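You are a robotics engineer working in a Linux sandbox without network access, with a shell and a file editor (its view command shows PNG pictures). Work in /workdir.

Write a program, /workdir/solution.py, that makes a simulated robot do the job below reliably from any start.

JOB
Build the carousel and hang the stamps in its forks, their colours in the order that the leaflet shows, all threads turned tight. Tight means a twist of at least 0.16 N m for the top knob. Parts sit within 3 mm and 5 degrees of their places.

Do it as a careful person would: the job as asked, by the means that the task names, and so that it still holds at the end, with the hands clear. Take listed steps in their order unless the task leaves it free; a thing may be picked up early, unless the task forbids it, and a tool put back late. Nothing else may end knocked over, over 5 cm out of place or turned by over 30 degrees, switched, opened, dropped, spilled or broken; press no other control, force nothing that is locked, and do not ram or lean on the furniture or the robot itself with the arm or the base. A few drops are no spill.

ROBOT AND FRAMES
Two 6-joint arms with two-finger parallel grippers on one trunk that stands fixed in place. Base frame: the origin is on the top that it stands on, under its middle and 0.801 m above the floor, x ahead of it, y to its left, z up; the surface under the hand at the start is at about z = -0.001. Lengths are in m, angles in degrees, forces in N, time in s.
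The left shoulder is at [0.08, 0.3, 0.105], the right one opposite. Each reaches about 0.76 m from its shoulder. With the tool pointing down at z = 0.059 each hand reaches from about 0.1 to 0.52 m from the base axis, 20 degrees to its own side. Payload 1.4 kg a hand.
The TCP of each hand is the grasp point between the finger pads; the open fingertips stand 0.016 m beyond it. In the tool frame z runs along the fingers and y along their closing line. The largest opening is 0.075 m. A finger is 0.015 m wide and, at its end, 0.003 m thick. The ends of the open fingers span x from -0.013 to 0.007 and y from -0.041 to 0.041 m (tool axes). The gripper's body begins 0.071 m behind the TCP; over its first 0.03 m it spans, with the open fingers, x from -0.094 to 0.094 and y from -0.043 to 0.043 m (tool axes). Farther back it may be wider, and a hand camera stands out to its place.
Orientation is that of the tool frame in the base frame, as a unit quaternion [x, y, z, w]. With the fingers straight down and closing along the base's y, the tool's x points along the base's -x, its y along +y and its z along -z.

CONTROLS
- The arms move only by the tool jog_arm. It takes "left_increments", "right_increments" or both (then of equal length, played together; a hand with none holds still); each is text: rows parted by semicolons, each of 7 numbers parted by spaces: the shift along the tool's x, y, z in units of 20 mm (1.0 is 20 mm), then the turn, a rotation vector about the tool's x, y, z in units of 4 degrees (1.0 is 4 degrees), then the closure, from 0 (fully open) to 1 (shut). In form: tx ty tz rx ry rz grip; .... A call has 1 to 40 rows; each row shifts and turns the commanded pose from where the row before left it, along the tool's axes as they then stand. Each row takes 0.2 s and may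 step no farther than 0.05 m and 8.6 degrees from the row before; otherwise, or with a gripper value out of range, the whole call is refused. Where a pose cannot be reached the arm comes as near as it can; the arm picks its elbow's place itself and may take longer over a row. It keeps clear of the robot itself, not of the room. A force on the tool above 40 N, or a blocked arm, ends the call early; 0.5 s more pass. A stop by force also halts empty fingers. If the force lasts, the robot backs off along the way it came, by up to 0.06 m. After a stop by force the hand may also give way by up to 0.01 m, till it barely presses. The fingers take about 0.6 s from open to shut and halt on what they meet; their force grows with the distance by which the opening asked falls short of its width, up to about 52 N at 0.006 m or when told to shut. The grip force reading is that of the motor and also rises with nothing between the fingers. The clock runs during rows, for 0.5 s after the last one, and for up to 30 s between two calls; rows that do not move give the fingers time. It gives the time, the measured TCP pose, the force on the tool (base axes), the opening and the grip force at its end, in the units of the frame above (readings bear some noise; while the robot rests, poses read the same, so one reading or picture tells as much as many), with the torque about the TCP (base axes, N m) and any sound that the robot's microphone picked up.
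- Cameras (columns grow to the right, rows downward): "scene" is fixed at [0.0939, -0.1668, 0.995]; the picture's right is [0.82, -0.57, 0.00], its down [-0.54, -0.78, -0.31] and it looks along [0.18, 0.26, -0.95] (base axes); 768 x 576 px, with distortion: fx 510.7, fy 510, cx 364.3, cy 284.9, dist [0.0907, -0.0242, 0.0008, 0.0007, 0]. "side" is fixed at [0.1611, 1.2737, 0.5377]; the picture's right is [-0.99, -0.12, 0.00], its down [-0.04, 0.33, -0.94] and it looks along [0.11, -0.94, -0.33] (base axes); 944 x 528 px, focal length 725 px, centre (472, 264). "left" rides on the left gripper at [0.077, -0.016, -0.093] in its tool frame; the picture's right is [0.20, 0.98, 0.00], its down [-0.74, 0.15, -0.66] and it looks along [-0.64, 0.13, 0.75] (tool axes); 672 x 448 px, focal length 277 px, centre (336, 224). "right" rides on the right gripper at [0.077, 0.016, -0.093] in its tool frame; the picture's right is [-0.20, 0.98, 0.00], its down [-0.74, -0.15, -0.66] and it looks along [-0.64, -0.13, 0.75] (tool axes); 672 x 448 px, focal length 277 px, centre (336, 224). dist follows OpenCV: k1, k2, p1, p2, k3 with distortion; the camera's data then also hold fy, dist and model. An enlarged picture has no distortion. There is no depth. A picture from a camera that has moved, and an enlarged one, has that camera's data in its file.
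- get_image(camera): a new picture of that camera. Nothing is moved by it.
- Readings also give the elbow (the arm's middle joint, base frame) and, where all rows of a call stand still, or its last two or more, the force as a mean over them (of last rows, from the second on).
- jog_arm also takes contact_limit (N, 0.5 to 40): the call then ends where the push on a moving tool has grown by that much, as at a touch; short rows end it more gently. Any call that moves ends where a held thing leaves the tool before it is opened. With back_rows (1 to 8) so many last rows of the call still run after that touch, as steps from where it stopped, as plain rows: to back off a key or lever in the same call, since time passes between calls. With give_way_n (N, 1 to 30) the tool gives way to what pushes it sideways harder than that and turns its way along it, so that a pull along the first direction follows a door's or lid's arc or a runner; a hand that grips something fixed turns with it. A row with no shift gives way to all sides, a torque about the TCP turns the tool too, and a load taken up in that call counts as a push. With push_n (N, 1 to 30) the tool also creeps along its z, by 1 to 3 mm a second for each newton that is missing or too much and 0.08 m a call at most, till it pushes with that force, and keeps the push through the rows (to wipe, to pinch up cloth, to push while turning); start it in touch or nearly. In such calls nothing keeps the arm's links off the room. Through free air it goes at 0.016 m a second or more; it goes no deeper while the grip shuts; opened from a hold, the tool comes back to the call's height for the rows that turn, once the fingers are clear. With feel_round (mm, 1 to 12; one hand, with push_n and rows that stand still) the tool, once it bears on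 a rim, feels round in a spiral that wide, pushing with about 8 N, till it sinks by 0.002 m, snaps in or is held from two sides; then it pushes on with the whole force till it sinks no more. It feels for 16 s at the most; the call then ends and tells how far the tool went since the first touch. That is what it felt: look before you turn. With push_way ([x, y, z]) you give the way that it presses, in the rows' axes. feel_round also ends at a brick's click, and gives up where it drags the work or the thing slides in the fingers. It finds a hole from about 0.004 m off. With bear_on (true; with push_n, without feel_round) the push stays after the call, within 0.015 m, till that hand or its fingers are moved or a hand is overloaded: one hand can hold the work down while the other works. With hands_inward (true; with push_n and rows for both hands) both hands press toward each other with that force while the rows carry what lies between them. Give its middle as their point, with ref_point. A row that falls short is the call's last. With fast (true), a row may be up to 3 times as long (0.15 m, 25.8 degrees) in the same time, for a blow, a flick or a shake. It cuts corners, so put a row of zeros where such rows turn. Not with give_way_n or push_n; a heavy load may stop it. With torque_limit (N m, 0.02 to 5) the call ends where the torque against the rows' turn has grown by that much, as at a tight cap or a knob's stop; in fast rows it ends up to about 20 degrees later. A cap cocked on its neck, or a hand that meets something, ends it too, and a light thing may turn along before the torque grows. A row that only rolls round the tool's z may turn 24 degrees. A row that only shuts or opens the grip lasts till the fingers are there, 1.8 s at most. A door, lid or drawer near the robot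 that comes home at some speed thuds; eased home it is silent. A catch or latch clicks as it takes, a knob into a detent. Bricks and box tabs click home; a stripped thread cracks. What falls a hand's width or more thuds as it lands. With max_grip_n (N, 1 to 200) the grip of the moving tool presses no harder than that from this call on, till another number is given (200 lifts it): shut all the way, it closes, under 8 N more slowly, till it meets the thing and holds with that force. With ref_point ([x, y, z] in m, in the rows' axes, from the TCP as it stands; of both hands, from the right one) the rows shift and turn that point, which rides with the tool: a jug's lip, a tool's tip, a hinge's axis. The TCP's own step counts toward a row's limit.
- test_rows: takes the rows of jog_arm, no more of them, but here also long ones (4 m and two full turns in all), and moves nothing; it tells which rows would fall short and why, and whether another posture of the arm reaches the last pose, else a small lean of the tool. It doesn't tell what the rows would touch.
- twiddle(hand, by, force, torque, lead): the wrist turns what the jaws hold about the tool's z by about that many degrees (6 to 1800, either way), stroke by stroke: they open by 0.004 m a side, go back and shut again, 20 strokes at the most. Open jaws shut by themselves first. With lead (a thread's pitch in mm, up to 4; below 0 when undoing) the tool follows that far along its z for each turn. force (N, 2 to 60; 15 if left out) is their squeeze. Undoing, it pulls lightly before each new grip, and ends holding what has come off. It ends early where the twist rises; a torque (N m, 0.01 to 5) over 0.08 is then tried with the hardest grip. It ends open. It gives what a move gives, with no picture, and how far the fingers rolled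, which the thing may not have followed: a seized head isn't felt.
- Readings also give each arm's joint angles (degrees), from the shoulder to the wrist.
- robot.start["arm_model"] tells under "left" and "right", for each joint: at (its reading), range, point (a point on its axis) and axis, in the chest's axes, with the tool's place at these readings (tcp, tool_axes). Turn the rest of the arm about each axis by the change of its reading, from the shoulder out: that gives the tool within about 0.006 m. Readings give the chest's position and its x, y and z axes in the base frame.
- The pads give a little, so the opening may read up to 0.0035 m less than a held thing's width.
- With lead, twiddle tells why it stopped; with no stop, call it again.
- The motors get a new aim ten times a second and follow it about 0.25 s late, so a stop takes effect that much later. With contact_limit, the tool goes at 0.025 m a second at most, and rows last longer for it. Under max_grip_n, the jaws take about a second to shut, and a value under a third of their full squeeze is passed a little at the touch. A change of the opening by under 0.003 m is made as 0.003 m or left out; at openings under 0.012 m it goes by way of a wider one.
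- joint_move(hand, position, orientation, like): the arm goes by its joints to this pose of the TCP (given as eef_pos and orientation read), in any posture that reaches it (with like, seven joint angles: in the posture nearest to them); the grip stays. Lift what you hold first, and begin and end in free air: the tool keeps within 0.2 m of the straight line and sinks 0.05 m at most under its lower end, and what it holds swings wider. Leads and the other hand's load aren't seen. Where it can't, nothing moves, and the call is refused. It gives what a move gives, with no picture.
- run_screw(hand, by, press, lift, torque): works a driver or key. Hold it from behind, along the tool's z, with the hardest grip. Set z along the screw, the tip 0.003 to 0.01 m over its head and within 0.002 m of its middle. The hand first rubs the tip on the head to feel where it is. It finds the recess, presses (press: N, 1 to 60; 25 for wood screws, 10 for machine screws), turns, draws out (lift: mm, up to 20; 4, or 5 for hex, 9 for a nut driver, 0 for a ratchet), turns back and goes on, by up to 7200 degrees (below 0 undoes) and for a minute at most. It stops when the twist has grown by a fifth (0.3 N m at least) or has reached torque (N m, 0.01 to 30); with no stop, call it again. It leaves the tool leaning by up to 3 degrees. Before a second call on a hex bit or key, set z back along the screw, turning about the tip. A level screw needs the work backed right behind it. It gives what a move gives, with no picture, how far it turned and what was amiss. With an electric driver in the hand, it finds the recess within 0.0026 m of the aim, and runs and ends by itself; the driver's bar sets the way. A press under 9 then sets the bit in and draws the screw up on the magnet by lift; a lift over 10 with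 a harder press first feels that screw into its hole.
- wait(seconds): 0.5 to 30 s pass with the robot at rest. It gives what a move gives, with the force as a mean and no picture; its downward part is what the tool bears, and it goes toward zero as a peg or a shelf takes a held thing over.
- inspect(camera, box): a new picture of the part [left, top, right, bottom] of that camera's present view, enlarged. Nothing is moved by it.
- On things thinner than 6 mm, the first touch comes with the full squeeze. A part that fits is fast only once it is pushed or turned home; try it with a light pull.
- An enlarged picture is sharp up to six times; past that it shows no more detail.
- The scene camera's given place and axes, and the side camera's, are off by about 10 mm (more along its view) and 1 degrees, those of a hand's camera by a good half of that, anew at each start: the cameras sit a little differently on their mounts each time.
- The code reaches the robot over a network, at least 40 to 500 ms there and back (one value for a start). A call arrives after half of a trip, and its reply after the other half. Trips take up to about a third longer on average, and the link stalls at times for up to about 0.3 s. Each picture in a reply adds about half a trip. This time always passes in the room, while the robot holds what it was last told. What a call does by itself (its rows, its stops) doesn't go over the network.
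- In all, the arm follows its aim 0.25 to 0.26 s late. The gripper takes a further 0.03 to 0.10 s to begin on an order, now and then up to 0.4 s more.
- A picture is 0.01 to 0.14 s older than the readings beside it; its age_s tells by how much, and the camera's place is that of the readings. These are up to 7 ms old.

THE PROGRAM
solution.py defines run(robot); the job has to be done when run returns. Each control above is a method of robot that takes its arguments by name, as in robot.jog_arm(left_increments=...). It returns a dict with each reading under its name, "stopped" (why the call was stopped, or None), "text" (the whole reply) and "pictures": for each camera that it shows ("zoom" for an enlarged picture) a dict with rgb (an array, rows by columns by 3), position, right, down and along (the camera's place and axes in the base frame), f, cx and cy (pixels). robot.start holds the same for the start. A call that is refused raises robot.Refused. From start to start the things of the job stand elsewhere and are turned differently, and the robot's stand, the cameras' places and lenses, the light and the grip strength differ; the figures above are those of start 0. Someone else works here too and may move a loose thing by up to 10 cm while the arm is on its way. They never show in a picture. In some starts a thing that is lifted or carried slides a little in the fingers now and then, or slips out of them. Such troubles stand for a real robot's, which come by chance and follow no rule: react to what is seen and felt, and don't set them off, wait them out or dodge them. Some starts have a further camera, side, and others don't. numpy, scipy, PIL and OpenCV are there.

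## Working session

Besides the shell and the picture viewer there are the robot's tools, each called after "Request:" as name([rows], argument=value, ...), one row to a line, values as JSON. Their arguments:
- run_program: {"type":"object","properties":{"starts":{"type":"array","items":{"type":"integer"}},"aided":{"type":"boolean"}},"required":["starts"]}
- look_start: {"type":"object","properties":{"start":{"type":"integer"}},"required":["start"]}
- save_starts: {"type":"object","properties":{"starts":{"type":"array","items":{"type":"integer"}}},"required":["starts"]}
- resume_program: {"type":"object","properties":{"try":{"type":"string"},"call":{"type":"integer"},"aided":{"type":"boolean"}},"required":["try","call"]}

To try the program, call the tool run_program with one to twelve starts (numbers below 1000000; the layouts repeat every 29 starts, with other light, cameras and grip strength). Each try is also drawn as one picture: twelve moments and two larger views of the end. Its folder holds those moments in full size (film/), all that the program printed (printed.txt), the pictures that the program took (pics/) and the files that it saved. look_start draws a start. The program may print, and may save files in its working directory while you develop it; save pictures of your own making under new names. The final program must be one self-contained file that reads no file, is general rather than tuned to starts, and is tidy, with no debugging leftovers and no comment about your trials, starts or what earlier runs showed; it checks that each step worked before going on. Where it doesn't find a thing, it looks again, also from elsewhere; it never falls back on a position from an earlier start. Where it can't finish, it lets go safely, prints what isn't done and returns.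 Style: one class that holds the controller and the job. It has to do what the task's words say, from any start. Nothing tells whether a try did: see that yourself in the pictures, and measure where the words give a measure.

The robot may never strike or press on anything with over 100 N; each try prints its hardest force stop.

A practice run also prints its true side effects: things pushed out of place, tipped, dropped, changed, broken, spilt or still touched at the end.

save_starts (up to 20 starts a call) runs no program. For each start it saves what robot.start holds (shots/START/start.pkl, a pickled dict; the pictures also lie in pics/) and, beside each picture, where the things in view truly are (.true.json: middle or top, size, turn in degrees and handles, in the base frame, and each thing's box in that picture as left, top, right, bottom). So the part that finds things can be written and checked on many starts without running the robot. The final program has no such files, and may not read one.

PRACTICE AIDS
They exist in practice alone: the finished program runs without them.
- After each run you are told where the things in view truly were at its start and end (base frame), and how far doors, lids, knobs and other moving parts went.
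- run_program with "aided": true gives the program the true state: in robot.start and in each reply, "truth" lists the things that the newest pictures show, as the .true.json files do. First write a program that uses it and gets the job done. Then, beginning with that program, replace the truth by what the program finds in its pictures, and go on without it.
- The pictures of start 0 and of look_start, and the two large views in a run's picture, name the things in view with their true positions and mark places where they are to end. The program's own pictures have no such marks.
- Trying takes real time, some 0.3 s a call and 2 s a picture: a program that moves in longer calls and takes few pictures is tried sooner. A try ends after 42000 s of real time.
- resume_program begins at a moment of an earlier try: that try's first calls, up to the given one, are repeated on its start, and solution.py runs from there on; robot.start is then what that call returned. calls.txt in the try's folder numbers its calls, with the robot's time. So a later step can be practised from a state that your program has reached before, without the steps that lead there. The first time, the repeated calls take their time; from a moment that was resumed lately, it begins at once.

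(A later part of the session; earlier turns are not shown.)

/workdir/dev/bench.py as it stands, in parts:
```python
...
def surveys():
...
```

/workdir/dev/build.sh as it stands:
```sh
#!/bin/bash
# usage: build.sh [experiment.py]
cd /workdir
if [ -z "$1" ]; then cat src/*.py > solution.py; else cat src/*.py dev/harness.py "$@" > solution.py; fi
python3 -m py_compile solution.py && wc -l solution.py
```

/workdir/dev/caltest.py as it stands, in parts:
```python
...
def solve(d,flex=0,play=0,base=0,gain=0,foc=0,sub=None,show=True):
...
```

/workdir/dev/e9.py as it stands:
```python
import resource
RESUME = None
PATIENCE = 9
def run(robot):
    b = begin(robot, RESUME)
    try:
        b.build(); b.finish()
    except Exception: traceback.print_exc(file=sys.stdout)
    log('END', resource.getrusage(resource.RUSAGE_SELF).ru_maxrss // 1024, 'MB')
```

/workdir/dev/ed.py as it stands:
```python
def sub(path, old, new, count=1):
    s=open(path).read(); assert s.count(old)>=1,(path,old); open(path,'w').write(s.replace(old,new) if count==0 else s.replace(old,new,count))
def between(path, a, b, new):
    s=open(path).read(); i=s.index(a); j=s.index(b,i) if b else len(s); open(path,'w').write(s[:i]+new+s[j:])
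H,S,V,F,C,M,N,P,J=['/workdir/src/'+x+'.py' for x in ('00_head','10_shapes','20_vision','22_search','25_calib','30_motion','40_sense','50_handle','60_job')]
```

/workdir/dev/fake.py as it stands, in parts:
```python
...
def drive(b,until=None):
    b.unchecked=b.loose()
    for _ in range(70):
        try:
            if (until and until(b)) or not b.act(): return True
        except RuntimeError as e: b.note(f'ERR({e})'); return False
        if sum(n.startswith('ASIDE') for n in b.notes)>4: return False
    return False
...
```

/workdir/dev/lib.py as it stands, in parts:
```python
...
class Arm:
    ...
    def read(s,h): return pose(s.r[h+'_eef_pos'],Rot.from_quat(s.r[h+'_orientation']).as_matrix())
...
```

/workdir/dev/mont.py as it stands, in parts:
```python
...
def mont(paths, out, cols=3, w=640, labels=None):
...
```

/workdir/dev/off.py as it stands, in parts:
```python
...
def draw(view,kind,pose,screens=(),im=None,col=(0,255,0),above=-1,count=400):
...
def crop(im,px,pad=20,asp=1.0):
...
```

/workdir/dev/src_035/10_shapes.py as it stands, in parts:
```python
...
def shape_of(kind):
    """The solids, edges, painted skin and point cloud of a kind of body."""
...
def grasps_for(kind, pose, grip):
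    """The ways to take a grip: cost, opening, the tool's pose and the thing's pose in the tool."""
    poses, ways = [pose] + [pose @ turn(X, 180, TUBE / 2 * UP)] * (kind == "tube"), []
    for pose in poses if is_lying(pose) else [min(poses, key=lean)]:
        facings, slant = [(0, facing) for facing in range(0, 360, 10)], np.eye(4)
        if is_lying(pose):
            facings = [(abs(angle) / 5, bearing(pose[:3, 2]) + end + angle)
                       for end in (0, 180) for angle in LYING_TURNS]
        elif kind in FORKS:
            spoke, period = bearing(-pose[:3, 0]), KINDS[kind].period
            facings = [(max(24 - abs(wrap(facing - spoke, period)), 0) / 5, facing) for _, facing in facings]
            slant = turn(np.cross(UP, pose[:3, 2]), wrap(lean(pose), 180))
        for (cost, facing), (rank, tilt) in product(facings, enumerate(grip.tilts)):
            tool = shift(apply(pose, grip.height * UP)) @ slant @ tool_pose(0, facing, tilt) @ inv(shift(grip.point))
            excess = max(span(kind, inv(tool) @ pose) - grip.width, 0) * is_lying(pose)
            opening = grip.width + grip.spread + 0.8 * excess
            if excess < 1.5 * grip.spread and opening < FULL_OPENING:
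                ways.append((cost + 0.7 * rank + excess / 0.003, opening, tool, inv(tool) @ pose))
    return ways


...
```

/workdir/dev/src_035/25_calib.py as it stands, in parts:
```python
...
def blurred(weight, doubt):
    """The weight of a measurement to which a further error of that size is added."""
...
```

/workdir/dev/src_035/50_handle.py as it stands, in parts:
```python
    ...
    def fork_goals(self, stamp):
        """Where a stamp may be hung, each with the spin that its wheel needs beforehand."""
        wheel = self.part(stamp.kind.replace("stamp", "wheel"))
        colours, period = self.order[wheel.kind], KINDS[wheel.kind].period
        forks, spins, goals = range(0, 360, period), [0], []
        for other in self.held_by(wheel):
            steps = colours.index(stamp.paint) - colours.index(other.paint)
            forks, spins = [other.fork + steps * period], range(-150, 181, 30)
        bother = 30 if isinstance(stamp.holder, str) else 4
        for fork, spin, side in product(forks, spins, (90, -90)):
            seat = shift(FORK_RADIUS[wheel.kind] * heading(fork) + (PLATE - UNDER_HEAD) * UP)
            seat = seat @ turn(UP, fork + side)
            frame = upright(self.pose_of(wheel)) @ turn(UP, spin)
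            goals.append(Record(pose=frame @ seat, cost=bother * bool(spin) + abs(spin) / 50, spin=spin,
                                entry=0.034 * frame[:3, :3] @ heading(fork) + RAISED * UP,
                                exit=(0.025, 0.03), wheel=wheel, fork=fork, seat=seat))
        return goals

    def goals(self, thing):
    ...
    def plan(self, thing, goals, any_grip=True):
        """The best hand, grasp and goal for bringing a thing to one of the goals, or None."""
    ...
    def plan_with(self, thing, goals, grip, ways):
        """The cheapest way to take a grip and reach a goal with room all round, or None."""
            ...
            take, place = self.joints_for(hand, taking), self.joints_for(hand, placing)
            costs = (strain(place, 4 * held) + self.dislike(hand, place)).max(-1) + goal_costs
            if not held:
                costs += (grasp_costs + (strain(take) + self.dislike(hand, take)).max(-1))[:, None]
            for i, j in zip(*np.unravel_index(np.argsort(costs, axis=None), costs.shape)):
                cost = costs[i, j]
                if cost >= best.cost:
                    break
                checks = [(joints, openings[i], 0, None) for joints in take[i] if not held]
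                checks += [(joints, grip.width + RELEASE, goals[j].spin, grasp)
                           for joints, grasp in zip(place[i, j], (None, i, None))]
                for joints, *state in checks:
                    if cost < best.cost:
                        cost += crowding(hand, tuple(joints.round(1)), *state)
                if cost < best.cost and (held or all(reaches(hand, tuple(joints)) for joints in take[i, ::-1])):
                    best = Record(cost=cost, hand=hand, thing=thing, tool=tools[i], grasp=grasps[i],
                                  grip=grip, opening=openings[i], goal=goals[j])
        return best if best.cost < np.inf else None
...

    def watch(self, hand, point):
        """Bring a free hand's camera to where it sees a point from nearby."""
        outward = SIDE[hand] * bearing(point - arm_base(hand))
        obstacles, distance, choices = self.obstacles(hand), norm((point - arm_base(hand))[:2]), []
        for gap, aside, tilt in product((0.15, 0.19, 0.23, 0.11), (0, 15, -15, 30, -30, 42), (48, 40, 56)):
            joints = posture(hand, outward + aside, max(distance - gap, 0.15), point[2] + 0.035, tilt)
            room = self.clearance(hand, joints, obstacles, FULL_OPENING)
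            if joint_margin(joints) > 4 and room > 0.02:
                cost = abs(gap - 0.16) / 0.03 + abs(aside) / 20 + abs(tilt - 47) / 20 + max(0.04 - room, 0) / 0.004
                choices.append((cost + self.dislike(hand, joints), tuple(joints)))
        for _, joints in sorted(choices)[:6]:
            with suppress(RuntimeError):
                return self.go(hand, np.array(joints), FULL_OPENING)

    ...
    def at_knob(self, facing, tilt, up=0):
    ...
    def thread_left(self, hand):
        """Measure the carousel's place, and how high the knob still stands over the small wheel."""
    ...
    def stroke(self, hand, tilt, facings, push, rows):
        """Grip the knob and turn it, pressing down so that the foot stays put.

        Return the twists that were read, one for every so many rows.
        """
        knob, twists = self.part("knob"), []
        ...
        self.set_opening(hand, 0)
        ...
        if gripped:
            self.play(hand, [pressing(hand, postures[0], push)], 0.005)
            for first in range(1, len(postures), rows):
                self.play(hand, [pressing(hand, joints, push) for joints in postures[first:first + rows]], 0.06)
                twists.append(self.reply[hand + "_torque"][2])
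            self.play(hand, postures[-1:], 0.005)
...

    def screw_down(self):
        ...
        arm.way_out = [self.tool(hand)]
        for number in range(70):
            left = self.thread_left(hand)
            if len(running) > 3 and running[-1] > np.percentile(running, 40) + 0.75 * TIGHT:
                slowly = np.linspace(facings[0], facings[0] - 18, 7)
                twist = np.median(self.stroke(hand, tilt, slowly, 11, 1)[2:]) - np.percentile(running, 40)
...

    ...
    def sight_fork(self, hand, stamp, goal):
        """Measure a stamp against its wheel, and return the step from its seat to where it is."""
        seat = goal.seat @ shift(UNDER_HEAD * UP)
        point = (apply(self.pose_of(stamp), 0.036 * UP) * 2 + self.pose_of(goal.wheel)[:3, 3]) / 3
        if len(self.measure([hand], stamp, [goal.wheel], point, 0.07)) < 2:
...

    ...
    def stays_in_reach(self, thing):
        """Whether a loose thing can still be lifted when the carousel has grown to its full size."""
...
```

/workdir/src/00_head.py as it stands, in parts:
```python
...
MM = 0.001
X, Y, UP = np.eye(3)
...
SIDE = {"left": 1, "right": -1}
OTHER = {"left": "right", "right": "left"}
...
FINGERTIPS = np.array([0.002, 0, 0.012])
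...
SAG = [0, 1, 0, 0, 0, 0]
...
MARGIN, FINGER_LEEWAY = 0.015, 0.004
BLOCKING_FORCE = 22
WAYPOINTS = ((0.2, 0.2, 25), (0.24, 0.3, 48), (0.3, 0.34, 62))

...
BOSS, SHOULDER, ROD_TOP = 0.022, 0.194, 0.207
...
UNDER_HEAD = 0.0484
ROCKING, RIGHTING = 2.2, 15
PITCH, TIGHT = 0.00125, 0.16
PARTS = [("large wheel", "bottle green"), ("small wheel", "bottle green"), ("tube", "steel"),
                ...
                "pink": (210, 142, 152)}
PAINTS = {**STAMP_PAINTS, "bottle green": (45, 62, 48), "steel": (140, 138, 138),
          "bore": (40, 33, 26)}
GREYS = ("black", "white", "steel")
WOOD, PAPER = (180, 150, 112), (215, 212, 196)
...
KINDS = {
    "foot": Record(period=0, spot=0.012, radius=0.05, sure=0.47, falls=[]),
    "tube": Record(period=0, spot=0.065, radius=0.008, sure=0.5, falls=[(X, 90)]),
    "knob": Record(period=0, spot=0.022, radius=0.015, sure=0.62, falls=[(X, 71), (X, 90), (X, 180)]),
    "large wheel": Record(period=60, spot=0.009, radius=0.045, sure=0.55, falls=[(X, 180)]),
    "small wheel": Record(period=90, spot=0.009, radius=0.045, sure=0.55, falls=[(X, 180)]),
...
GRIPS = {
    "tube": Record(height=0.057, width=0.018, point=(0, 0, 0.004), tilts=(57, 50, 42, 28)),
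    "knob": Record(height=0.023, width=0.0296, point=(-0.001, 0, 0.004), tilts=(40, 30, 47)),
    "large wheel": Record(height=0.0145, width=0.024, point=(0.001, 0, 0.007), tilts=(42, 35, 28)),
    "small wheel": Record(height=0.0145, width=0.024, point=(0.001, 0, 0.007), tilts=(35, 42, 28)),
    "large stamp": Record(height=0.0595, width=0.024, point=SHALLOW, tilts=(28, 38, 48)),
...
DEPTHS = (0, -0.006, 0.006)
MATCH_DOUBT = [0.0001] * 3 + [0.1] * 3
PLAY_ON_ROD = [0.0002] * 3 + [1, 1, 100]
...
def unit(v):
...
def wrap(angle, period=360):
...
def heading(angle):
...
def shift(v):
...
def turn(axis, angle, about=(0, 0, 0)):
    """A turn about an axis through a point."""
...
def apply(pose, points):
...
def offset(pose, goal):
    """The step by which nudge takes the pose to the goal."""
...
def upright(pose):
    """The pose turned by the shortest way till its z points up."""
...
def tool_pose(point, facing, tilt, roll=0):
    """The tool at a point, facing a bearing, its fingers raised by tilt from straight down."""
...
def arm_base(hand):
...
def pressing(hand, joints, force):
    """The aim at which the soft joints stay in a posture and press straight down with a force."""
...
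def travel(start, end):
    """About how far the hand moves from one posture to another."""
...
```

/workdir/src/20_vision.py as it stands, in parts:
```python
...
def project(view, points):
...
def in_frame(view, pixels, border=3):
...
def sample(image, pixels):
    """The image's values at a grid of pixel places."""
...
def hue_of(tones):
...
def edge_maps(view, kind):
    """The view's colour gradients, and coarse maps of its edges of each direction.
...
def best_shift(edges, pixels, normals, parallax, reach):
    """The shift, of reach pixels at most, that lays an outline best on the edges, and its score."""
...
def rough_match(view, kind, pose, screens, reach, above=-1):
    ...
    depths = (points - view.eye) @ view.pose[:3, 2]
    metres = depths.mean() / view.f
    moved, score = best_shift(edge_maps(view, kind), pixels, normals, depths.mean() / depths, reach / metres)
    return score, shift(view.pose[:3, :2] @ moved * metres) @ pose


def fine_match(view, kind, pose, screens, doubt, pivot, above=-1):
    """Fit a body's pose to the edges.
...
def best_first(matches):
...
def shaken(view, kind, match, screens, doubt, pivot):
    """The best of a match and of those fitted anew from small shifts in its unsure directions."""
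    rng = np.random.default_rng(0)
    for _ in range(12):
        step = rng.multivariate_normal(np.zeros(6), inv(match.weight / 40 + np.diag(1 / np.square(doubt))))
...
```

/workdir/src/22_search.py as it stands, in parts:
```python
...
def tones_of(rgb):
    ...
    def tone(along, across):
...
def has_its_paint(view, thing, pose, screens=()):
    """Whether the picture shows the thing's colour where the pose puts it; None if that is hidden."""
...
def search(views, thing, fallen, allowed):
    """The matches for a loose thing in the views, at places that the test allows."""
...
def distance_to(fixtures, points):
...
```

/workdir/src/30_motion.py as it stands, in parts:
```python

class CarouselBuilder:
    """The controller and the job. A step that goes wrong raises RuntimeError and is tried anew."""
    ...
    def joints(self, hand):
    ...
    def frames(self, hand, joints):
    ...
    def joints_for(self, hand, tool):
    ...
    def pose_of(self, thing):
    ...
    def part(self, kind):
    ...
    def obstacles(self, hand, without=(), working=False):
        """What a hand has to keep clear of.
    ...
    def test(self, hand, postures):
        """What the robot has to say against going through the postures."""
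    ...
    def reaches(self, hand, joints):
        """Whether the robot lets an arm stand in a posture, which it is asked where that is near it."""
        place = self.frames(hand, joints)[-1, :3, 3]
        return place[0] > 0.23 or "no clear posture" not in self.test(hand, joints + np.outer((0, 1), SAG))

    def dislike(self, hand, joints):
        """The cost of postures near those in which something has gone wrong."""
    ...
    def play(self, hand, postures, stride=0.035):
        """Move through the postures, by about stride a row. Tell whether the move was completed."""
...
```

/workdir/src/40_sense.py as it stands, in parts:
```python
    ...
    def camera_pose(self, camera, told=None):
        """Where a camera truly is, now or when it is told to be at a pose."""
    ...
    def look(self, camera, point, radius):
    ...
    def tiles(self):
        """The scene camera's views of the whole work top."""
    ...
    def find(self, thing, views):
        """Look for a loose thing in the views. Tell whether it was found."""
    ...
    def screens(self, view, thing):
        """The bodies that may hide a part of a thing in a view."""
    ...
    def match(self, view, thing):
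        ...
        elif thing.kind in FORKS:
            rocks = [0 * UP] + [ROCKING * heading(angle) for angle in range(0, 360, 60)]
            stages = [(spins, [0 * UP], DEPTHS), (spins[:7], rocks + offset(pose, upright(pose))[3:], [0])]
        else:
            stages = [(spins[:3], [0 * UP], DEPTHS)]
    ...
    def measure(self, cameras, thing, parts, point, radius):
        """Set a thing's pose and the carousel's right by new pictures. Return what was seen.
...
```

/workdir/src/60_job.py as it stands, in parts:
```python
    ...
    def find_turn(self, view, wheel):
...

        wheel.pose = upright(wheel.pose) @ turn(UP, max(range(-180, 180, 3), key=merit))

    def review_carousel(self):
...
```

View /tmp/m.jpg

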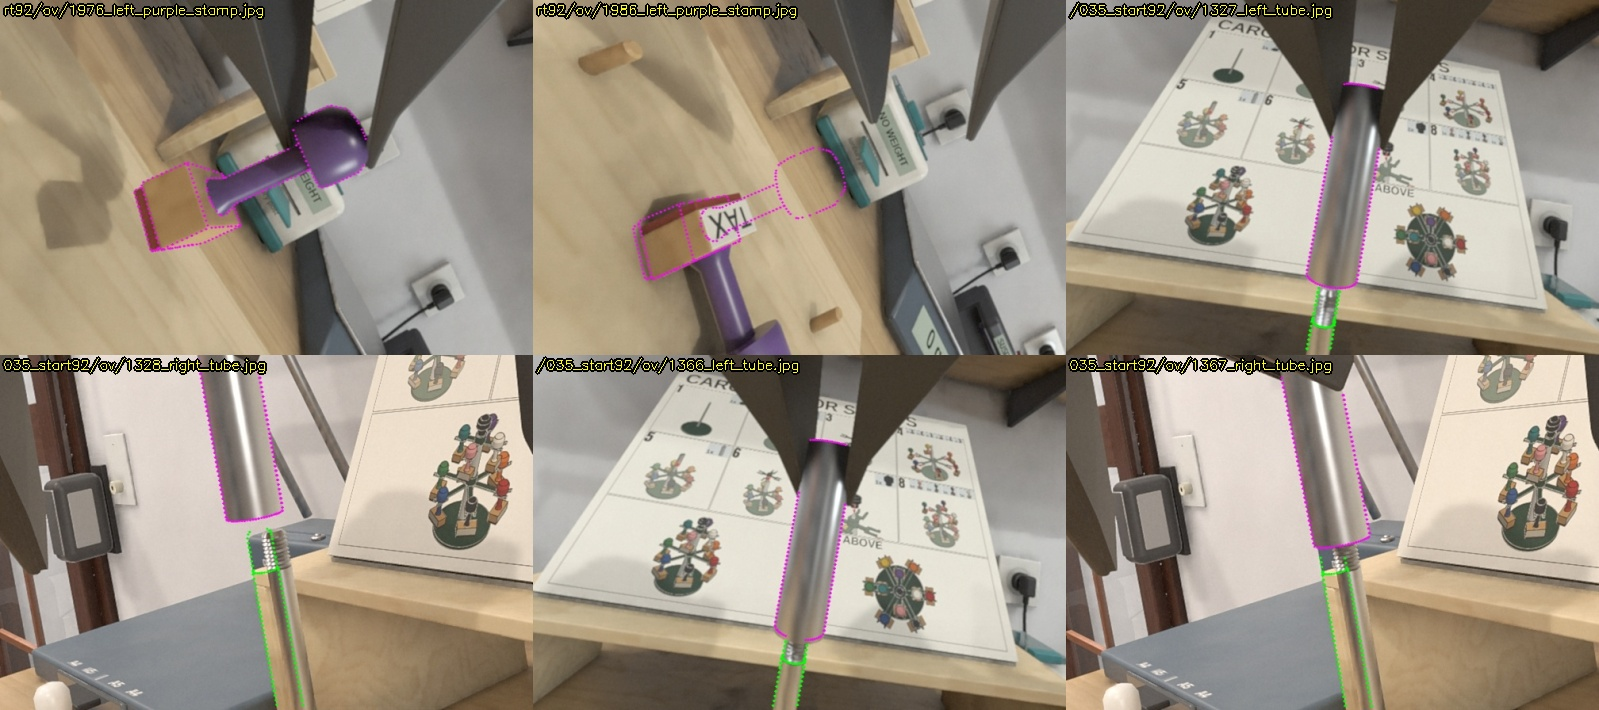

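```bash
cd /workdir && awk 'length>104{print FILENAME":"FNR": "$0}' src/*.py | sed 's/^src\///; s/_[a-z]*\.py//' ; python3 - <<'E'
import ast,glob,re
s=''.join(open(f).read() for f in sorted(glob.glob('/workdir/src/*.py')))
t=ast.parse(s); names=set()
for n in ast.walk(t):
    if isinstance(n,ast.FunctionDef): names.add(n.name)
    if isinstance(n,ast.Name) and isinstance(n.ctx,ast.Store): names.add(n.id)
    if isinstance(n,ast.alias): names.add(n.asname or n.name)
    if isinstance(n,ast.keyword) and n.arg: names.add(n.arg)
    if isinstance(n,ast.Attribute) and isinstance(n.ctx,ast.Store): names.add(n.attr)
print([n for n in names if len(re.findall(r'\b'+n+r'\b',s))<2])
for f in ast.walk(t):
    if isinstance(f,ast.FunctionDef):
        st={n.id for n in ast.walk(f) if isinstance(n,ast.Name) and isinstance(n.ctx,ast.Store)}|{a.arg for a in f.args.args}
        ld={n.id for n in ast.walk(f) if isinstance(n,ast.Name) and isinstance(n.ctx,ast.Load)}
        if st-ld-{'_','self'}: print(f.name,st-ld-{'_'})
print(len(re.findall('"bore"',s)))
E
```

```text
10:174:             facings = [(max(24 - abs(wrap(facing - spoke, period)), 0) / 5, facing) for _, facing in facings]
10:177:             tool = shift(apply(pose, grip.height * UP)) @ slant @ tool_pose(0, facing, tilt) @ inv(shift(grip.point))
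20:109:     cells = np.round((pixels.T[..., None] - 0.5) / edges.cell + np.outer(parallax, steps)).astype(int) + 1
20:138:     moved, score = best_shift(edge_maps(view, kind), pixels, normals, depths.mean() / depths, reach / metres)
20:182:         step = rng.multivariate_normal(np.zeros(6), inv(match.weight / 40 + np.diag(1 / np.square(doubt))))
22:53:     other = (norm(hue_of(tones - tones_of(WOOD)), axis=2) > 0.17) | ~in_frame(view, project(view, places))
22:62:     _, labels = cv2.connectedComponents(cv2.morphologyEx(np.uint8(dark), cv2.MORPH_OPEN, np.ones((7, 3))))
22:70:     return 25 * (cv2.GaussianBlur(like, (0, 0), 0.55 * size) - cv2.GaussianBlur(like, (0, 0), 1.3 * size))
22:82:     """The places on a level that stand out in a map of the views, the clearest first, with their views."""
22:118:            for axis, angle in [(X, 0)] + KINDS[kind].falls for yaw in range(0, 360, KINDS[kind].period or 2)]
22:149:     steps = np.array([tone(length, [-9]), tone(length, [9]), tone([-4], width), tone([72], width)]) - band
25:120:             step = np.linalg.solve(sum(weight for _, weight in trusted) + np.diag(np.square(doubt) ** -1),
30:24:                        grip=GRIPS.get(kind), holder=None, fork=None, doubtful=False, rounds=0, moves=0, misses=[])
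30:126:         others = np.min([obstacles.tree.query(centres, eps=0.1, distance_upper_bound=0.06 + self.caution)[0],
30:190:         return place[0] > 0.23 or "no clear posture" not in self.test(hand, joints + np.outer((0, 1), SAG))
30:194:         return sum((3 * np.exp(-(travel(joints, other) / 0.07) ** 2) for other in self.arms[hand].setbacks),
30:212:             steps, completed = steps[40:], not (self.reply["stopped"] or "out of reach" in self.reply["text"])
40:95:                      @ turn(UP, spin, centre) @ pose for spin, swing, depth in product(spins, swings, depths)]
40:98:         pose, screens, held = self.pose_of(thing), self.screens(view, thing), isinstance(thing.holder, str)
40:112:             stages = [(spins, [0 * UP], DEPTHS), (spins[:7], rocks + offset(pose, upright(pose))[3:], [0])]
40:141:             trust = blurred(match.weight, MATCH_DOUBT if match.thing in (thing, self.foot) else PLAY_ON_ROD)
40:163:         match = max((fine_match(view, "open jaws", guess, (), [0.005] * 3 + [0.5] * 3, FINGERTIPS, -0.014)
50:41:             return self.plan_with(thing, goals, thing.grip, [(0, 0, self.tool(thing.holder), thing.pose)])
50:84:                 if cost < best.cost and (held or all(reaches(hand, tuple(joints)) for joints in take[i, ::-1])):
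50:131:         """Carry a thing to a goal's entry, and let go at the end, also where it slipped in by itself."""
50:148:         for gap, aside, tilt in product((0.15, 0.19, 0.23, 0.11), (0, 15, -15, 30, -30, 42), (48, 40, 56)):
50:152:                 cost = abs(gap - 0.16) / 0.03 + abs(aside) / 20 + abs(tilt - 47) / 20 + max(0.04 - room, 0) / 0.004
50:168:         seen = self.measure([hand, OTHER[hand]], thing, parts, apply(self.foot.pose, ROD_TOP * UP), 0.055)
50:245:                     joints, above = (self.joints_for(hand, self.at_knob(facing, tilt, up)) for up in (0, 0.03))
50:279:                 self.play(hand, [pressing(hand, joints, push) for joints in postures[first:first + rows]], 0.06)
50:298:                 twist = np.median(self.stroke(hand, tilt, slowly, 11, 1)[2:]) - np.percentile(running, 40)
50:304:             self.play(hand, [self.joints_for(hand, self.at_knob(facing, tilt)) for facing in facings[::-1]], 0.06)
50:324:         return offset(seat, inv(self.pose_of(goal.wheel)) @ self.pose_of(stamp) @ shift(UNDER_HEAD * UP))
50:341:         sight = apply(stamp.pose, UNDER_HEAD * UP) - (inv(self.pose_of(goal.wheel)) @ self.camera_pose(hand))[:3, 3]
50:343:         errors = np.r_[outward / 0.0025, norm(miss[:3]) / 0.006, norm(miss[3:5]) / 4, abs(miss[5]) / 3.3]
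50:408:         """The ways to set a thing down at the places. To lay it costs as much more as to stand it up."""
50:425:                 return self.plan(thing, self.goals(thing)) if to_be_fitted else self.stays_in_reach(thing)
50:447:         """Set aside the nearest neighbour that may be in the way of lifting a thing. Tell if one was."""
60:28:             return sum(score * (1 + bool(has_its_paint(view, thing, pose))) for thing, score, pose in guesses) \
60:41:             if self.measure(["scene"], None, [self.foot] + wheels, middle, 0.125) or not self.find(self.foot, self.tiles()):
60:59:                 yield [self.look(hand, arm_base(hand) * (1, 1, 0) + reach * heading(outward * SIDE[hand]), 0.15)
60:154:         """Work through the leaflet's steps. Take stock after anything that goes wrong, and at the end."""
['return_index', 'eps', 'PITCH', 'return_predecessors', '__init__', 'contrastThreshold', 'distance_upper_bound', 'enable_precise_upscale', 'full_matrices']
screw_down {'number'}
1
```

```bash
cd /workdir && cat > /tmp/e.py <<'E'
exec(open('dev/ed.py').read())
sub(H,'PITCH, TIGHT = 0.00125, 0.16','TIGHT = 0.16  # N m')
sub(H,'''"steel": (140, 138, 138),
          "bore": (40, 33, 26)}''','"steel": (140, 138, 138)}')
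sub(H,'BLOCKING_FORCE = 22\n','BLOCKING_FORCE = 22  # N\n')
sub(S,'''            facings = [(max(24 - abs(wrap(facing - spoke, period)), 0) / 5, facing) for _, facing in facings]
''','''            facings = [(max(24 - abs(wrap(facing - spoke, period)), 0) / 5, facing)
                       for _, facing in facings]
''')
sub(S,'''        for (cost, facing), (rank, tilt) in product(facings, enumerate(grip.tilts)):
            tool = shift(apply(pose, grip.height * UP)) @ slant @ tool_pose(0, facing, tilt) @ inv(shift(grip.point))
''','''        handle = shift(apply(pose, grip.height * UP)) @ slant
        for (cost, facing), (rank, tilt) in product(facings, enumerate(grip.tilts)):
            tool = handle @ tool_pose(0, facing, tilt) @ inv(shift(grip.point))
''')
sub(V,'''    cells = np.round((pixels.T[..., None] - 0.5) / edges.cell + np.outer(parallax, steps)).astype(int) + 1
''','''    places = (pixels.T[..., None] - 0.5) / edges.cell + np.outer(parallax, steps)
    cells = np.round(places).astype(int) + 1
''')
sub(V,'''    metres = depths.mean() / view.f
    moved, score = best_shift(edge_maps(view, kind), pixels, normals, depths.mean() / depths, reach / metres)
''','''    metres, parallax = depths.mean() / view.f, depths.mean() / depths
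    moved, score = best_shift(edge_maps(view, kind), pixels, normals, parallax, reach / metres)
''')
sub(V,'''        step = rng.multivariate_normal(np.zeros(6), inv(match.weight / 40 + np.diag(1 / np.square(doubt))))
''','''        step = rng.multivariate_normal(np.zeros(6), inv(match.weight / 40 + prior))
''')
sub(V,'''    rng = np.random.default_rng(0)
    for _ in range(12):''','''    rng, prior = np.random.default_rng(0), np.diag(1 / np.square(doubt))
    for _ in range(12):''')
sub(F,'''    other = (norm(hue_of(tones - tones_of(WOOD)), axis=2) > 0.17) | ~in_frame(view, project(view, places))
    return [places[other | (edges > level)] for level in (1.1, 1.5, 1.9)]''','''    other = norm(hue_of(tones - tones_of(WOOD)), axis=2) > 0.17
    unseen = ~in_frame(view, project(view, places))
    return [places[other | unseen | (edges > level)] for level in (1.1, 1.5, 1.9)]''')
sub(F,'''    _, labels = cv2.connectedComponents(cv2.morphologyEx(np.uint8(dark), cv2.MORPH_OPEN, np.ones((7, 3))))
''','''    solid = cv2.morphologyEx(np.uint8(dark), cv2.MORPH_OPEN, np.ones((7, 3)))
    _, labels = cv2.connectedComponents(solid)
''')
sub(F,'''    return 25 * (cv2.GaussianBlur(like, (0, 0), 0.55 * size) - cv2.GaussianBlur(like, (0, 0), 1.3 * size))
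''','''    inner, outer = (cv2.GaussianBlur(like, (0, 0), share * size) for share in (0.55, 1.3))
    return 25 * (inner - outer)
''')
sub(F,'"""The places on a level that stand out in a map of the views, the clearest first, with their views."""','"""The views and the places on a level that stand out in them, the clearest first."""')
sub(F,'''           for axis, angle in [(X, 0)] + KINDS[kind].falls for yaw in range(0, 360, KINDS[kind].period or 2)]''','''           for axis, angle in [(X, 0)] + KINDS[kind].falls
           for yaw in range(0, 360, KINDS[kind].period or 2)]''')
sub(F,'''    steps = np.array([tone(length, [-9]), tone(length, [9]), tone([-4], width), tone([72], width)]) - band
''','''    steps = [tone(length, [-9]), tone(length, [9]), tone([-4], width), tone([72], width)] - band
''')
sub(M,'''                       grip=GRIPS.get(kind), holder=None, fork=None, doubtful=False, rounds=0, moves=0, misses=[])''','''                       grip=GRIPS.get(kind), holder=None, fork=None, doubtful=False,
                       rounds=0, moves=0, misses=[])''')
sub(M,'''        others = np.min([obstacles.tree.query(centres, eps=0.1, distance_upper_bound=0.06 + self.caution)[0],
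                         (cdist(centres, obstacles.balls[:, :3]) - obstacles.balls[:, 3]).min(1) - 0.01,
                         distance_to(self.fixtures, centres)], 0)
''','''        things, _ = obstacles.tree.query(centres, eps=0.1, distance_upper_bound=0.06 + self.caution)
        other_arm = (cdist(centres, obstacles.balls[:, :3]) - obstacles.balls[:, 3]).min(1) - 0.01
        others = np.min([things, other_arm, distance_to(self.fixtures, centres)], 0)
''')
sub(M,'''        place = self.frames(hand, joints)[-1, :3, 3]
        return place[0] > 0.23 or "no clear posture" not in self.test(hand, joints + np.outer((0, 1), SAG))
''','''        ahead = self.frames(hand, joints)[-1, 0, 3]
        return ahead > 0.23 or "no clear posture" not in self.test(hand, joints + np.outer((0, 1), SAG))
''')
sub(M,'''        return sum((3 * np.exp(-(travel(joints, other) / 0.07) ** 2) for other in self.arms[hand].setbacks),
                   np.zeros(joints.shape[:-1]))
''','''        distances = [travel(joints, other) for other in self.arms[hand].setbacks]
        return sum((3 * np.exp(-(far / 0.07) ** 2) for far in distances), np.zeros(joints.shape[:-1]))
''')
sub(M,'''            steps, completed = steps[40:], not (self.reply["stopped"] or "out of reach" in self.reply["text"])
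''','''            completed = not (self.reply["stopped"] or "out of reach" in self.reply["text"])
            steps = steps[40:]
''')
sub(N,'''                     @ turn(UP, spin, centre) @ pose for spin, swing, depth in product(spins, swings, depths)]
''','''                     @ turn(UP, spin, centre) @ pose
                     for spin, swing, depth in product(spins, swings, depths)]
''')
sub(N,'''        pose, screens, held = self.pose_of(thing), self.screens(view, thing), isinstance(thing.holder, str)
''','''        pose, screens, held = self.pose_of(thing), self.screens(view, thing), in_hand(thing)
''')
sub(N,'''            rocks = [0 * UP] + [ROCKING * heading(angle) for angle in range(0, 360, 60)]
            stages = [(spins, [0 * UP], DEPTHS), (spins[:7], rocks + offset(pose, upright(pose))[3:], [0])]
''','''            level = offset(pose, upright(pose))[3:]
            rocks = [level] + [level + ROCKING * heading(angle) for angle in range(0, 360, 60)]
            stages = [(spins, [0 * UP], DEPTHS), (spins[:7], rocks, [0])]
''')
sub(N,'''            trust = blurred(match.weight, MATCH_DOUBT if match.thing in (thing, self.foot) else PLAY_ON_ROD)
''','''            firm = match.thing in (thing, self.foot)
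            trust = blurred(match.weight, MATCH_DOUBT if firm else PLAY_ON_ROD)
''')
sub(N,'''        match = max((fine_match(view, "open jaws", guess, (), [0.005] * 3 + [0.5] * 3, FINGERTIPS, -0.014)
                     for guess in guesses), key=lambda match: match.score)
''','''        doubt = [0.005] * 3 + [0.5] * 3
        match = best_first(fine_match(view, "open jaws", guess, (), doubt, FINGERTIPS, -0.014)
                           for guess in guesses)[0]
''')
sub(P,'''            return self.plan_with(thing, goals, thing.grip, [(0, 0, self.tool(thing.holder), thing.pose)])
''','''            as_held = 0, 0, self.tool(thing.holder), thing.pose
            return self.plan_with(thing, goals, thing.grip, [as_held])
''')
sub(P,'''                if cost < best.cost and (held or all(reaches(hand, tuple(joints)) for joints in take[i, ::-1])):
''','''                if cost < best.cost and all(reaches(hand, tuple(joints)) for joints in approach[::-1]):
''')
sub(P,'''                checks = [(joints, openings[i], 0, None) for joints in take[i] if not held]
''','''                approach = [] if held else take[i]
                checks = [(joints, openings[i], 0, None) for joints in approach]
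''')
sub(P,'"""Carry a thing to a goal\'s entry, and let go at the end, also where it slipped in by itself."""','"""Carry a thing to a goal\'s entry. Let go at the end, also if it slipped in by itself."""')
sub(P,'''        for gap, aside, tilt in product((0.15, 0.19, 0.23, 0.11), (0, 15, -15, 30, -30, 42), (48, 40, 56)):
''','''        gaps, asides, tilts = (0.15, 0.19, 0.23, 0.11), (0, 15, -15, 30, -30, 42), (48, 40, 56)
        for gap, aside, tilt in product(gaps, asides, tilts):
''')
sub(P,'''                cost = abs(gap - 0.16) / 0.03 + abs(aside) / 20 + abs(tilt - 47) / 20 + max(0.04 - room, 0) / 0.004
                choices.append((cost + self.dislike(hand, joints), tuple(joints)))
''','''                faults = np.abs([gap - 0.16, aside, tilt - 47, max(0.04 - room, 0)])
                cost = sum(faults / (0.03, 20, 20, 0.004)) + self.dislike(hand, joints)
                choices.append((cost, tuple(joints)))
''')
sub(P,'''        seen = self.measure([hand, OTHER[hand]], thing, parts, apply(self.foot.pose, ROD_TOP * UP), 0.055)
''','''        seen = self.measure([hand, OTHER[hand]], thing, parts, self.rod_top(), 0.055)
''')
sub(P,'apply(self.foot.pose, ROD_TOP * UP)','self.rod_top()',0)
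sub(J,'apply(self.foot.pose, ROD_TOP * UP)','self.rod_top()',0)
sub(P,'''    def watch(self''','''    def rod_top(self):
        return apply(self.foot.pose, ROD_TOP * UP)

    def watch(self''')
sub(P,'''                    joints, above = (self.joints_for(hand, self.at_knob(facing, tilt, up)) for up in (0, 0.03))
''','''                    joints, above = (self.joints_for(hand, self.at_knob(facing, tilt, up))
                                     for up in (0, 0.03))
''')
sub(P,'''            self.play(hand, [pressing(hand, postures[0], push)], 0.005)
            for first in range(1, len(postures), rows):
                self.play(hand, [pressing(hand, joints, push) for joints in postures[first:first + rows]], 0.06)
''','''            aims = [pressing(hand, joints, push) for joints in postures]
            self.play(hand, aims[:1], 0.005)
            for first in range(1, len(aims), rows):
                self.play(hand, aims[first:first + rows], 0.06)
''')
sub(P,'''        for number in range(70):
            left = self.thread_left(hand)
            if len(running) > 3 and running[-1] > np.percentile(running, 40) + 0.75 * TIGHT:
''','''        for _ in range(70):
            left, friction = self.thread_left(hand), np.percentile(running or [0], 40)
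            if len(running) > 3 and running[-1] > friction + 0.75 * TIGHT:
''')
sub(P,'[2:]) - np.percentile(running, 40)','[2:]) - friction')
sub(P,'''            self.play(hand, [self.joints_for(hand, self.at_knob(facing, tilt)) for facing in facings[::-1]], 0.06)
''','''            way_back = [self.joints_for(hand, self.at_knob(facing, tilt)) for facing in facings[::-1]]
            self.play(hand, way_back, 0.06)
''')
sub(P,'''        return offset(seat, inv(self.pose_of(goal.wheel)) @ self.pose_of(stamp) @ shift(UNDER_HEAD * UP))
''','''        return offset(goal.seat @ head, inv(self.pose_of(goal.wheel)) @ self.pose_of(stamp) @ head)
''')
sub(P,'''        seat = goal.seat @ shift(UNDER_HEAD * UP)
        point =''','''        head = shift(UNDER_HEAD * UP)
        point =''')
sub(P,'''        sight = apply(stamp.pose, UNDER_HEAD * UP) - (inv(self.pose_of(goal.wheel)) @ self.camera_pose(hand))[:3, 3]
''','''        camera = inv(self.pose_of(goal.wheel)) @ self.camera_pose(hand)
        sight = apply(stamp.pose, UNDER_HEAD * UP) - camera[:3, 3]
''')
sub(P,'''        errors = np.r_[outward / 0.0025, norm(miss[:3]) / 0.006, norm(miss[3:5]) / 4, abs(miss[5]) / 3.3]
        stamp.doubtful = errors.max() >''','''        errors = outward / 0.0025, norm(miss[:3]) / 0.006, norm(miss[3:5]) / 4, abs(miss[5]) / 3.3
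        stamp.doubtful = max(errors) >''')
sub(P,'"""The ways to set a thing down at the places. To lay it costs as much more as to stand it up."""','"""The ways to set a thing down at the places. Laying it adds the cost of standing it up."""')
sub(P,'''                return self.plan(thing, self.goals(thing)) if to_be_fitted else self.stays_in_reach(thing)
''','''                if to_be_fitted:
                    return self.plan(thing, self.goals(thing))
                return self.stays_in_reach(thing)
''')
sub(P,'"""Set aside the nearest neighbour that may be in the way of lifting a thing. Tell if one was."""','"""Set aside a neighbour that may be in the way of lifting a thing. Tell whether one was."""')
sub(P,'isinstance(thing.holder, str)','in_hand(thing)',0)
sub(P,'isinstance(stamp.holder, str)','in_hand(stamp)',0)
between(J,'''            return sum(score * (1 + bool''','''
        wheel.pose = upright(wheel.pose) @''','''            return 0.1 * (abs(angle) < 20) + sum(score * (1 + bool(has_its_paint(view, thing, pose)))
                                                 for thing, score, pose in guesses)
''')
sub(J,'''            if self.measure(["scene"], None, [self.foot] + wheels, middle, 0.125) or not self.find(self.foot, self.tiles()):
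''','''            seen = self.measure(["scene"], None, [self.foot] + wheels, middle, 0.125)
            if seen or not self.find(self.foot, self.tiles()):
''')
sub(J,'''                yield [self.look(hand, arm_base(hand) * (1, 1, 0) + reach * heading(outward * SIDE[hand]), 0.15)
                       for reach in (0.2, 0.33, 0.48)]
''','''                base, way = arm_base(hand) * (1, 1, 0), heading(outward * SIDE[hand])
                yield [self.look(hand, base + reach * way, 0.15) for reach in (0.2, 0.33, 0.48)]
''')
sub(J,'Take stock after anything that goes wrong, and at the end."""','Take stock after any trouble, and at the end."""')
sub(M,'''class CarouselBuilder:''','''# ----------------------------------------------------------------- controller

def in_hand(thing):
    return isinstance(thing.holder, str)


class CarouselBuilder:''')
E
python3 /tmp/e.py; awk 'length>104{print FILENAME":"FNR": "$0}' src/*.py; cat src/25_calib.py
```

```text
src/25_calib.py:120:             step = np.linalg.solve(sum(weight for _, weight in trusted) + np.diag(np.square(doubt) ** -1),


# ---------------------------------------------------------------- calibration

def features(view):
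    """The rays, in the camera's frame, and the descriptors of a view's keypoints."""
    sift = cv2.SIFT_create(1200, contrastThreshold=0.012, enable_precise_upscale=True)
    keys, described = sift.detectAndCompute(cv2.cvtColor(view.rgb, cv2.COLOR_RGB2GRAY), None)
    if len(keys) < 2:
        return np.tile(UP, (2, 1)), np.zeros((2, 128), np.float32)
    rays = rays_of(view, np.array([key.pt for key in keys]) + 0.5) @ view.pose[:3, :3]
    return rays, np.sqrt(described / described.sum(1, keepdims=True))


def tie_points(views):
    """Keypoints that two views share, as rows of both views' numbers and both rays."""
    found, rows = [features(view) for view in views], []
    for i, j in combinations(range(len(views)), 2):
        if norm(views[i].eye - views[j].eye) < 0.03:
            continue
        likeness = found[i][1] @ found[j][1].T
        best = np.arange(len(likeness)), likeness.argmax(1)
        first, likeness[best] = likeness[best], -1
        pairs = np.c_[found[i][0], found[j][0][best[1]]]
        on_gripper = norm(pairs[:, :3] - pairs[:, 3:], axis=1) < 0.015
        pairs = pairs[(1 - first < 0.6 * (1 - likeness.max(1))) & ~on_gripper]
        if len(pairs) < 12:
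            continue
        _, agree = cv2.findEssentialMat(pairs[:, :2] / pairs[:, 2:3], pairs[:, 3:5] / pairs[:, 5:],
                                        np.eye(3), cv2.USAC_FAST, 0.99, 0.003, 300)
        if agree is not None and agree.sum() >= 12:
            kept = np.random.default_rng(0).permutation(pairs[agree.ravel() > 0])[:60]
            rows += [(i, j, *pair) for pair in kept]
    return np.array(rows).reshape(-1, 8)


def stand_of(hand, errors):
    """The move that takes an arm's base from where it is told to be to where it is."""
    return nudge(shift(arm_base(hand)), errors) @ shift(-arm_base(hand))


def camera_model(view, errors):
    """A camera's true pose for the given errors, and how it changes with them.

    A fixed camera has the six errors of its mount. A hand's camera has six more each
    for the arm's joints, for the arm's base and for the joints' play in this view.
    """
    if view.camera not in SIDE:
        return nudge(view.told, errors), np.eye(6)
    mount, joints, base, play = errors.reshape(4, 6)
    frames, axes = arm_frames(view.camera, view.joints + joints + play)
    pose = frames[-1] @ nudge(view.mount, mount)
    by_mount = np.kron(np.eye(2), frames[-1, :3, :3])
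    by_joint = np.c_[np.radians(np.cross(axes, pose[:3, 3] - frames[:6, :3, 3])), axes].T
    by_base = leverage(pose[:3, 3] - arm_base(view.camera))
    return stand_of(view.camera, base) @ pose, np.c_[by_mount, by_joint, by_base, by_joint]


def adjust(views, tips):
    """Find the errors of the mounts and joints that make the views agree.

    tips holds, for each hand, where its camera sees the point between the fingertips.
    The views are set right. The result is each camera's errors and the points that were seen.
    """
    ties = tie_points(views)
    i, j = ties[:, :2].astype(int).T
    block_of = {"scene": np.arange(6), "left": np.arange(6, 24), "right": np.arange(24, 42)}
    doubt = np.r_[SCENE_DOUBT, HAND_DOUBT, HAND_DOUBT, np.tile(JOINT_PLAY, len(views))]
    focal = np.array([min(view.f, 800) for view in views])
    errors = np.zeros(len(doubt))
    for tolerance in (30, 20, 10, 5, 2.5, 1.5, 1, 0.7, 0.5, 0.4, 0.4, 0.4):
        poses, slopes = np.zeros((len(views), 4, 4)), np.zeros((len(views), 6, len(errors)))
        for k, view in enumerate(views):
            own = np.r_[block_of[view.camera], 42 + 6 * k + np.arange(6 * (view.camera in SIDE))]
            poses[k], slopes[k][:, own] = camera_model(view, errors[own])
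            view.pose, view.eye = poses[k], poses[k, :3, 3]
        a = np.einsum("nij,nj->ni", poses[i, :3, :3], ties[:, 2:5])
        b = np.einsum("nij,nj->ni", poses[j, :3, :3], ties[:, 5:])
        base = poses[j, :3, 3] - poses[i, :3, 3]
        across_a, across_b, across = np.cross(b, base), np.cross(base, a), np.cross(a, b)
        scale = tolerance * np.hypot(norm(across_a, axis=1) / focal[i],
                                     norm(across_b, axis=1) / focal[j])
        misses = (across * base).sum(1) / scale
        sideways = across - unit(base) * (across * unit(base)).sum(1, keepdims=True)
        by_pose = np.zeros((len(ties), len(views), 6))
        by_pose[np.arange(len(ties)), i] = np.c_[-sideways, np.radians(np.cross(a, across_a))]
        by_pose[np.arange(len(ties)), j] = np.c_[sideways, np.radians(np.cross(b, across_b))]
        trust = 1 / (1 + misses ** 2)
        rows = [by_pose.reshape(len(ties), 6 * len(views)) @ slopes.reshape(-1, len(errors))
                * (trust / scale)[:, None], np.diag(1 / doubt)]
        wants = [-misses * trust, -errors / doubt]
        for hand, (mount, seen) in tips.items():
            mount = nudge(mount, errors[block_of[hand][:6]])
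            row = np.zeros((3, len(errors)))
            row[:, block_of[hand][:6]] = leverage(mount[:3, :3] @ seen)[:3]
            rows.append(row / (0.3 * MM))
            wants.append((FINGERTIPS - apply(mount, seen)) / (0.3 * MM))
        rows, wants = np.vstack(rows), np.concatenate(wants)
        errors = errors + np.linalg.solve(rows.T @ rows, rows.T @ wants)
    depth = -(across_a * across).sum(1) / (across ** 2).sum(1)
    sure = (np.abs(misses) < 1.5) & (norm(across, axis=1) > 0.3) & (depth > 0)
    points = (poses[i, :3, 3] + a * depth[:, None])[sure]
    return {camera: errors[own] for camera, own in block_of.items()}, points


def levelling(foot, views):
    """The move that stands the foot, as all the views show it, upright at z = 0."""
    middle = shape_of("foot").middle
    for view in views:
        view.distance, view.edges = norm(view.eye - foot[:3, 3]), {}
    for reach, doubt in ((0.04, [0.015] * 3 + [2, 2, 0.1]), (0.005, [0.004] * 3 + [1, 1, 0.1])):
        matches = [fine_match(view, "foot", rough_match(view, "foot", foot, (), reach)[1], (), doubt,
                              middle) for view in views]
        frame, step = foot @ shift(middle), np.zeros(6)
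        steps = [(offset(frame, match.pose @ shift(middle)), blurred(match.weight, VIEW_DOUBT))
                 for match in matches if match.score > 0.4]
        for spread in (1e4, 100, 30, 10):
            trusted = [(seen, weight / (1 + (seen - step) @ weight @ (seen - step) / spread))
                       for seen, weight in steps]
            step = np.linalg.solve(sum(weight for _, weight in trusted) + np.diag(np.square(doubt) ** -1),
                                   sum((weight @ seen for seen, weight in trusted), np.zeros(6)))
        foot = nudge(frame, step) @ shift(-middle)
    return shift(-foot[2, 3] * UP) @ upright(foot) @ inv(foot)


def blurred(weight, doubt):
    """The weight of a measurement to which a further error of that size is added."""
    return weight @ inv(np.eye(6) + np.diag(np.square(doubt)) @ weight)
```

```bash
cd /workdir && cat > /tmp/e.py <<'E'
exec(open('dev/ed.py').read())
sub(C,'''            step = np.linalg.solve(sum(weight for _, weight in trusted) + np.diag(np.square(doubt) ** -1),
                                   sum((weight @ seen for seen, weight in trusted), np.zeros(6)))
''','''            total = sum(weight for _, weight in trusted) + np.diag(1 / np.square(doubt))
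            step = np.linalg.solve(total, sum((weight @ seen for seen, weight in trusted), np.zeros(6)))
''')
E
python3 /tmp/e.py; dev/build.sh dev/e9.py; (timeout 500 python3 /tmp/b.py 0 > /tmp/b0.txt & timeout 500 python3 /tmp/b.py 1 > /tmp/b1.txt; wait); cat /tmp/b0.txt /tmp/b1.txt; timeout 60 python3 dev/fake.py 8 | tail -3 | cut -c1-400
```

```text
2542 solution.py
start11 yel 0.47/0.00,0.20 | tub 0.78/0.00,0.00 | tub 0.71/0.00,0.00
start34 tub 0.78/0.00,0.00 | tub 0.78/0.00,0.00 | kno_ 0.76/0.30,0.46
start39 bla 0.62/0.42,0.36 | tub 0.80/0.00,0.00 | tub 0.78/0.00,0.00
start36 tub 0.75/0.00,0.00 | tub 0.76/0.00,0.00 | kno 0.86/0.27,0.47
start40 tub 0.77/0.00,0.54 | tub 0.74/0.00,0.54
start29 pin 0.55/0.00,0.40 | tub 0.77/0.00,0.00 | tub 0.63/0.00,0.00
start32 tub 0.73/0.00,0.00 | tub 0.72/0.00,0.00
start43 tub 0.75/0.00,0.00 | tub 0.70/0.00,0.00 | kno 0.88/0.29,0.47
start59 tub 0.83/0.00,0.00 | tub 0.79/0.00,0.00
start67 pin 0.54/0.34,0.00 | tub 0.81/0.00,0.00 | tub 0.77/0.00,0.00 | kno 0.89/0.39,0.46
start64 red 0.57/0.25,0.39 | tub 0.78/0.00,0.00 | tub 0.54/0.00,0.00
start68 tub 0.68/0.00,0.48 | tub 0.61/0.00,0.48
start92 bla 0.58/0.44,0.34 | pin 0.48/0.19,0.28 | tub 0.79/0.00,0.00 | tub 0.72/0.00,0.00 | kno_ 0.71/0.37,0.48
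start6 bla 0.58/0.43,0.39 | pin 0.44/0.33,0.28 | tub 0.70/0.00,0.52 | tub 0.59/0.00,0.52
start38 gre 0.59/0.39,0.25 | tub 0.72/0.00,0.00 | tub 0.63/0.00,0.00
start35 tub 0.84/0.00,0.00 | tub 0.64/0.00,0.00 | kno 0.84/0.33,0.46
start37 blu 0.49/0.25,0.28 | pin 0.48/0.28,0.00 | tub 0.62/0.19,0.00 | tub_ 0.83/0.19,0.00
start62 tub 0.77/0.00,0.00 | tub 0.77/0.00,0.00
start30 tub 0.79/0.00,0.00 | tub 0.60/0.00,0.00 | kno 0.85/0.31,0.46
start42 tub 0.74/0.00,0.00 | tub 0.71/0.00,0.00 | kno 0.81/0.40,0.45
start58 ora 0.53/0.37,0.27 | tub 0.72/0.00,0.00 | tub 0.70/0.00,0.00 | kno 0.84/0.35,0.45
start63 bla 0.64/0.45,0.33 | pin 0.49/0.21,0.24 | whi 0.67/0.46,0.35 | tub 0.76/0.00,0.00 | tub 0.68/0.00,0.00 | kno_ 0.77/0.44,0.47
start68 tub 0.62/0.00,0.48 | tub 0.77/0.00,0.48
start66 tub 0.75/0.23,0.57 | tub_ 0.74/0.23,0.57
start70 bla 0.63/0.45,0.34 | tub 0.71/0.20,0.00 | tub 0.65/0.20,0.00
8 16 True 49s real tub:r22[29>49/0] ASIDE[129. -94.]90 tub:r9[25>-160/50] ASIDE[160. -80.]0 tub:l4 lar:r4 ora:l2 yel:l3 blu:r6 gre:l6 red:l7 ~90yel:r9 bla:l4 tub:r2 sma:r0 kno:l1 screw:r46/105 pin:l2 tea:l3 ~90pin:r10 pur:l3 ~90tea:r10 whi:l3
```

```bash
cd /workdir && cat > /tmp/a.py <<'E'
exec(open('dev/bench.py').read())
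def hs(view,pose):
    def tone(along, across):
        points = crest + MM * np.array(list(product(along, across))) @ [axis, aside]
        return np.median(sample(view.tones, project(view, points)[None])[0], 0)
    axis, length, width = pose[:3, 2], range(4, 68, 6), range(-3, 4)
    aside = unit(np.cross(axis, view.eye - pose[:3, 3]))
    crest = pose[:3, 3] + 0.009 * unit(np.cross(aside, axis) + UP)
    band = tone(length, width)
    steps = np.array([tone(length, [-9]), tone(length, [9]), tone([-4], width), tone([72], width)]) - band
    return round(float(norm(hue_of(band))),2),band.mean().round(1),norm(hue_of(steps), axis=1) + 0.14 * np.abs(steps.mean(1))
fs=[]
for run in surveys():
    if run[4:] not in ('start40','start6','start66','start68'): continue
    b,views=first(run); tubes=[t for t in b.things if t.kind=='tube']; P=[apply(t.pose,0.034*UP) for t in tubes]
    for t in tubes+[b.part('knob')]: t.pose=None
    for m in best_first(m for m in search(views,tubes[0],True,partial(b.allows,tubes[0])) if min(norm(apply(m.pose,0.034*UP)-p) for p in P)>0.06)[:1]:
        print(run,round(m.score,2),apply(m.pose,0.034*UP),hs(m.view,m.pose))
        fs.append(f'/tmp/v{run}.jpg'); cv2.imwrite(fs[-1],crop(draw(m.view,'sheen',m.pose,count=50),project(m.view,apply(m.pose,shape_of('tube').cloud)),60))
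os.system('python3 dev/mont.py /tmp/m.jpg 5 260 '+' '.join(fs))
E
python3 /tmp/a.py
```

```text
018_start6 0.52 [ 0.32 -0.65  0.01] (0.12, np.float32(4.5), array([0.15, 0.24, 0.25, 0.27], dtype=float32))
022_start40 0.54 [ 0.19 -0.56  0.01] (0.04, np.float32(5.3), array([0.53, 0.4 , 0.12, 0.31], dtype=float32))
034_start68 0.48 [ 0.14 -0.5   0.01] (0.02, np.float32(4.9), array([0.52, 0.42, 0.11, 0.3 ], dtype=float32))
035_start66 0.57 [ 0.17 -0.73  0.01] (0.01, np.float32(5.3), array([0.37, 0.54, 0.76, 0.39], dtype=float32))
035_start68 0.48 [ 0.14 -0.5   0.01] (0.02, np.float32(4.9), array([0.41, 0.51, 0.3 , 0.11], dtype=float32))
```

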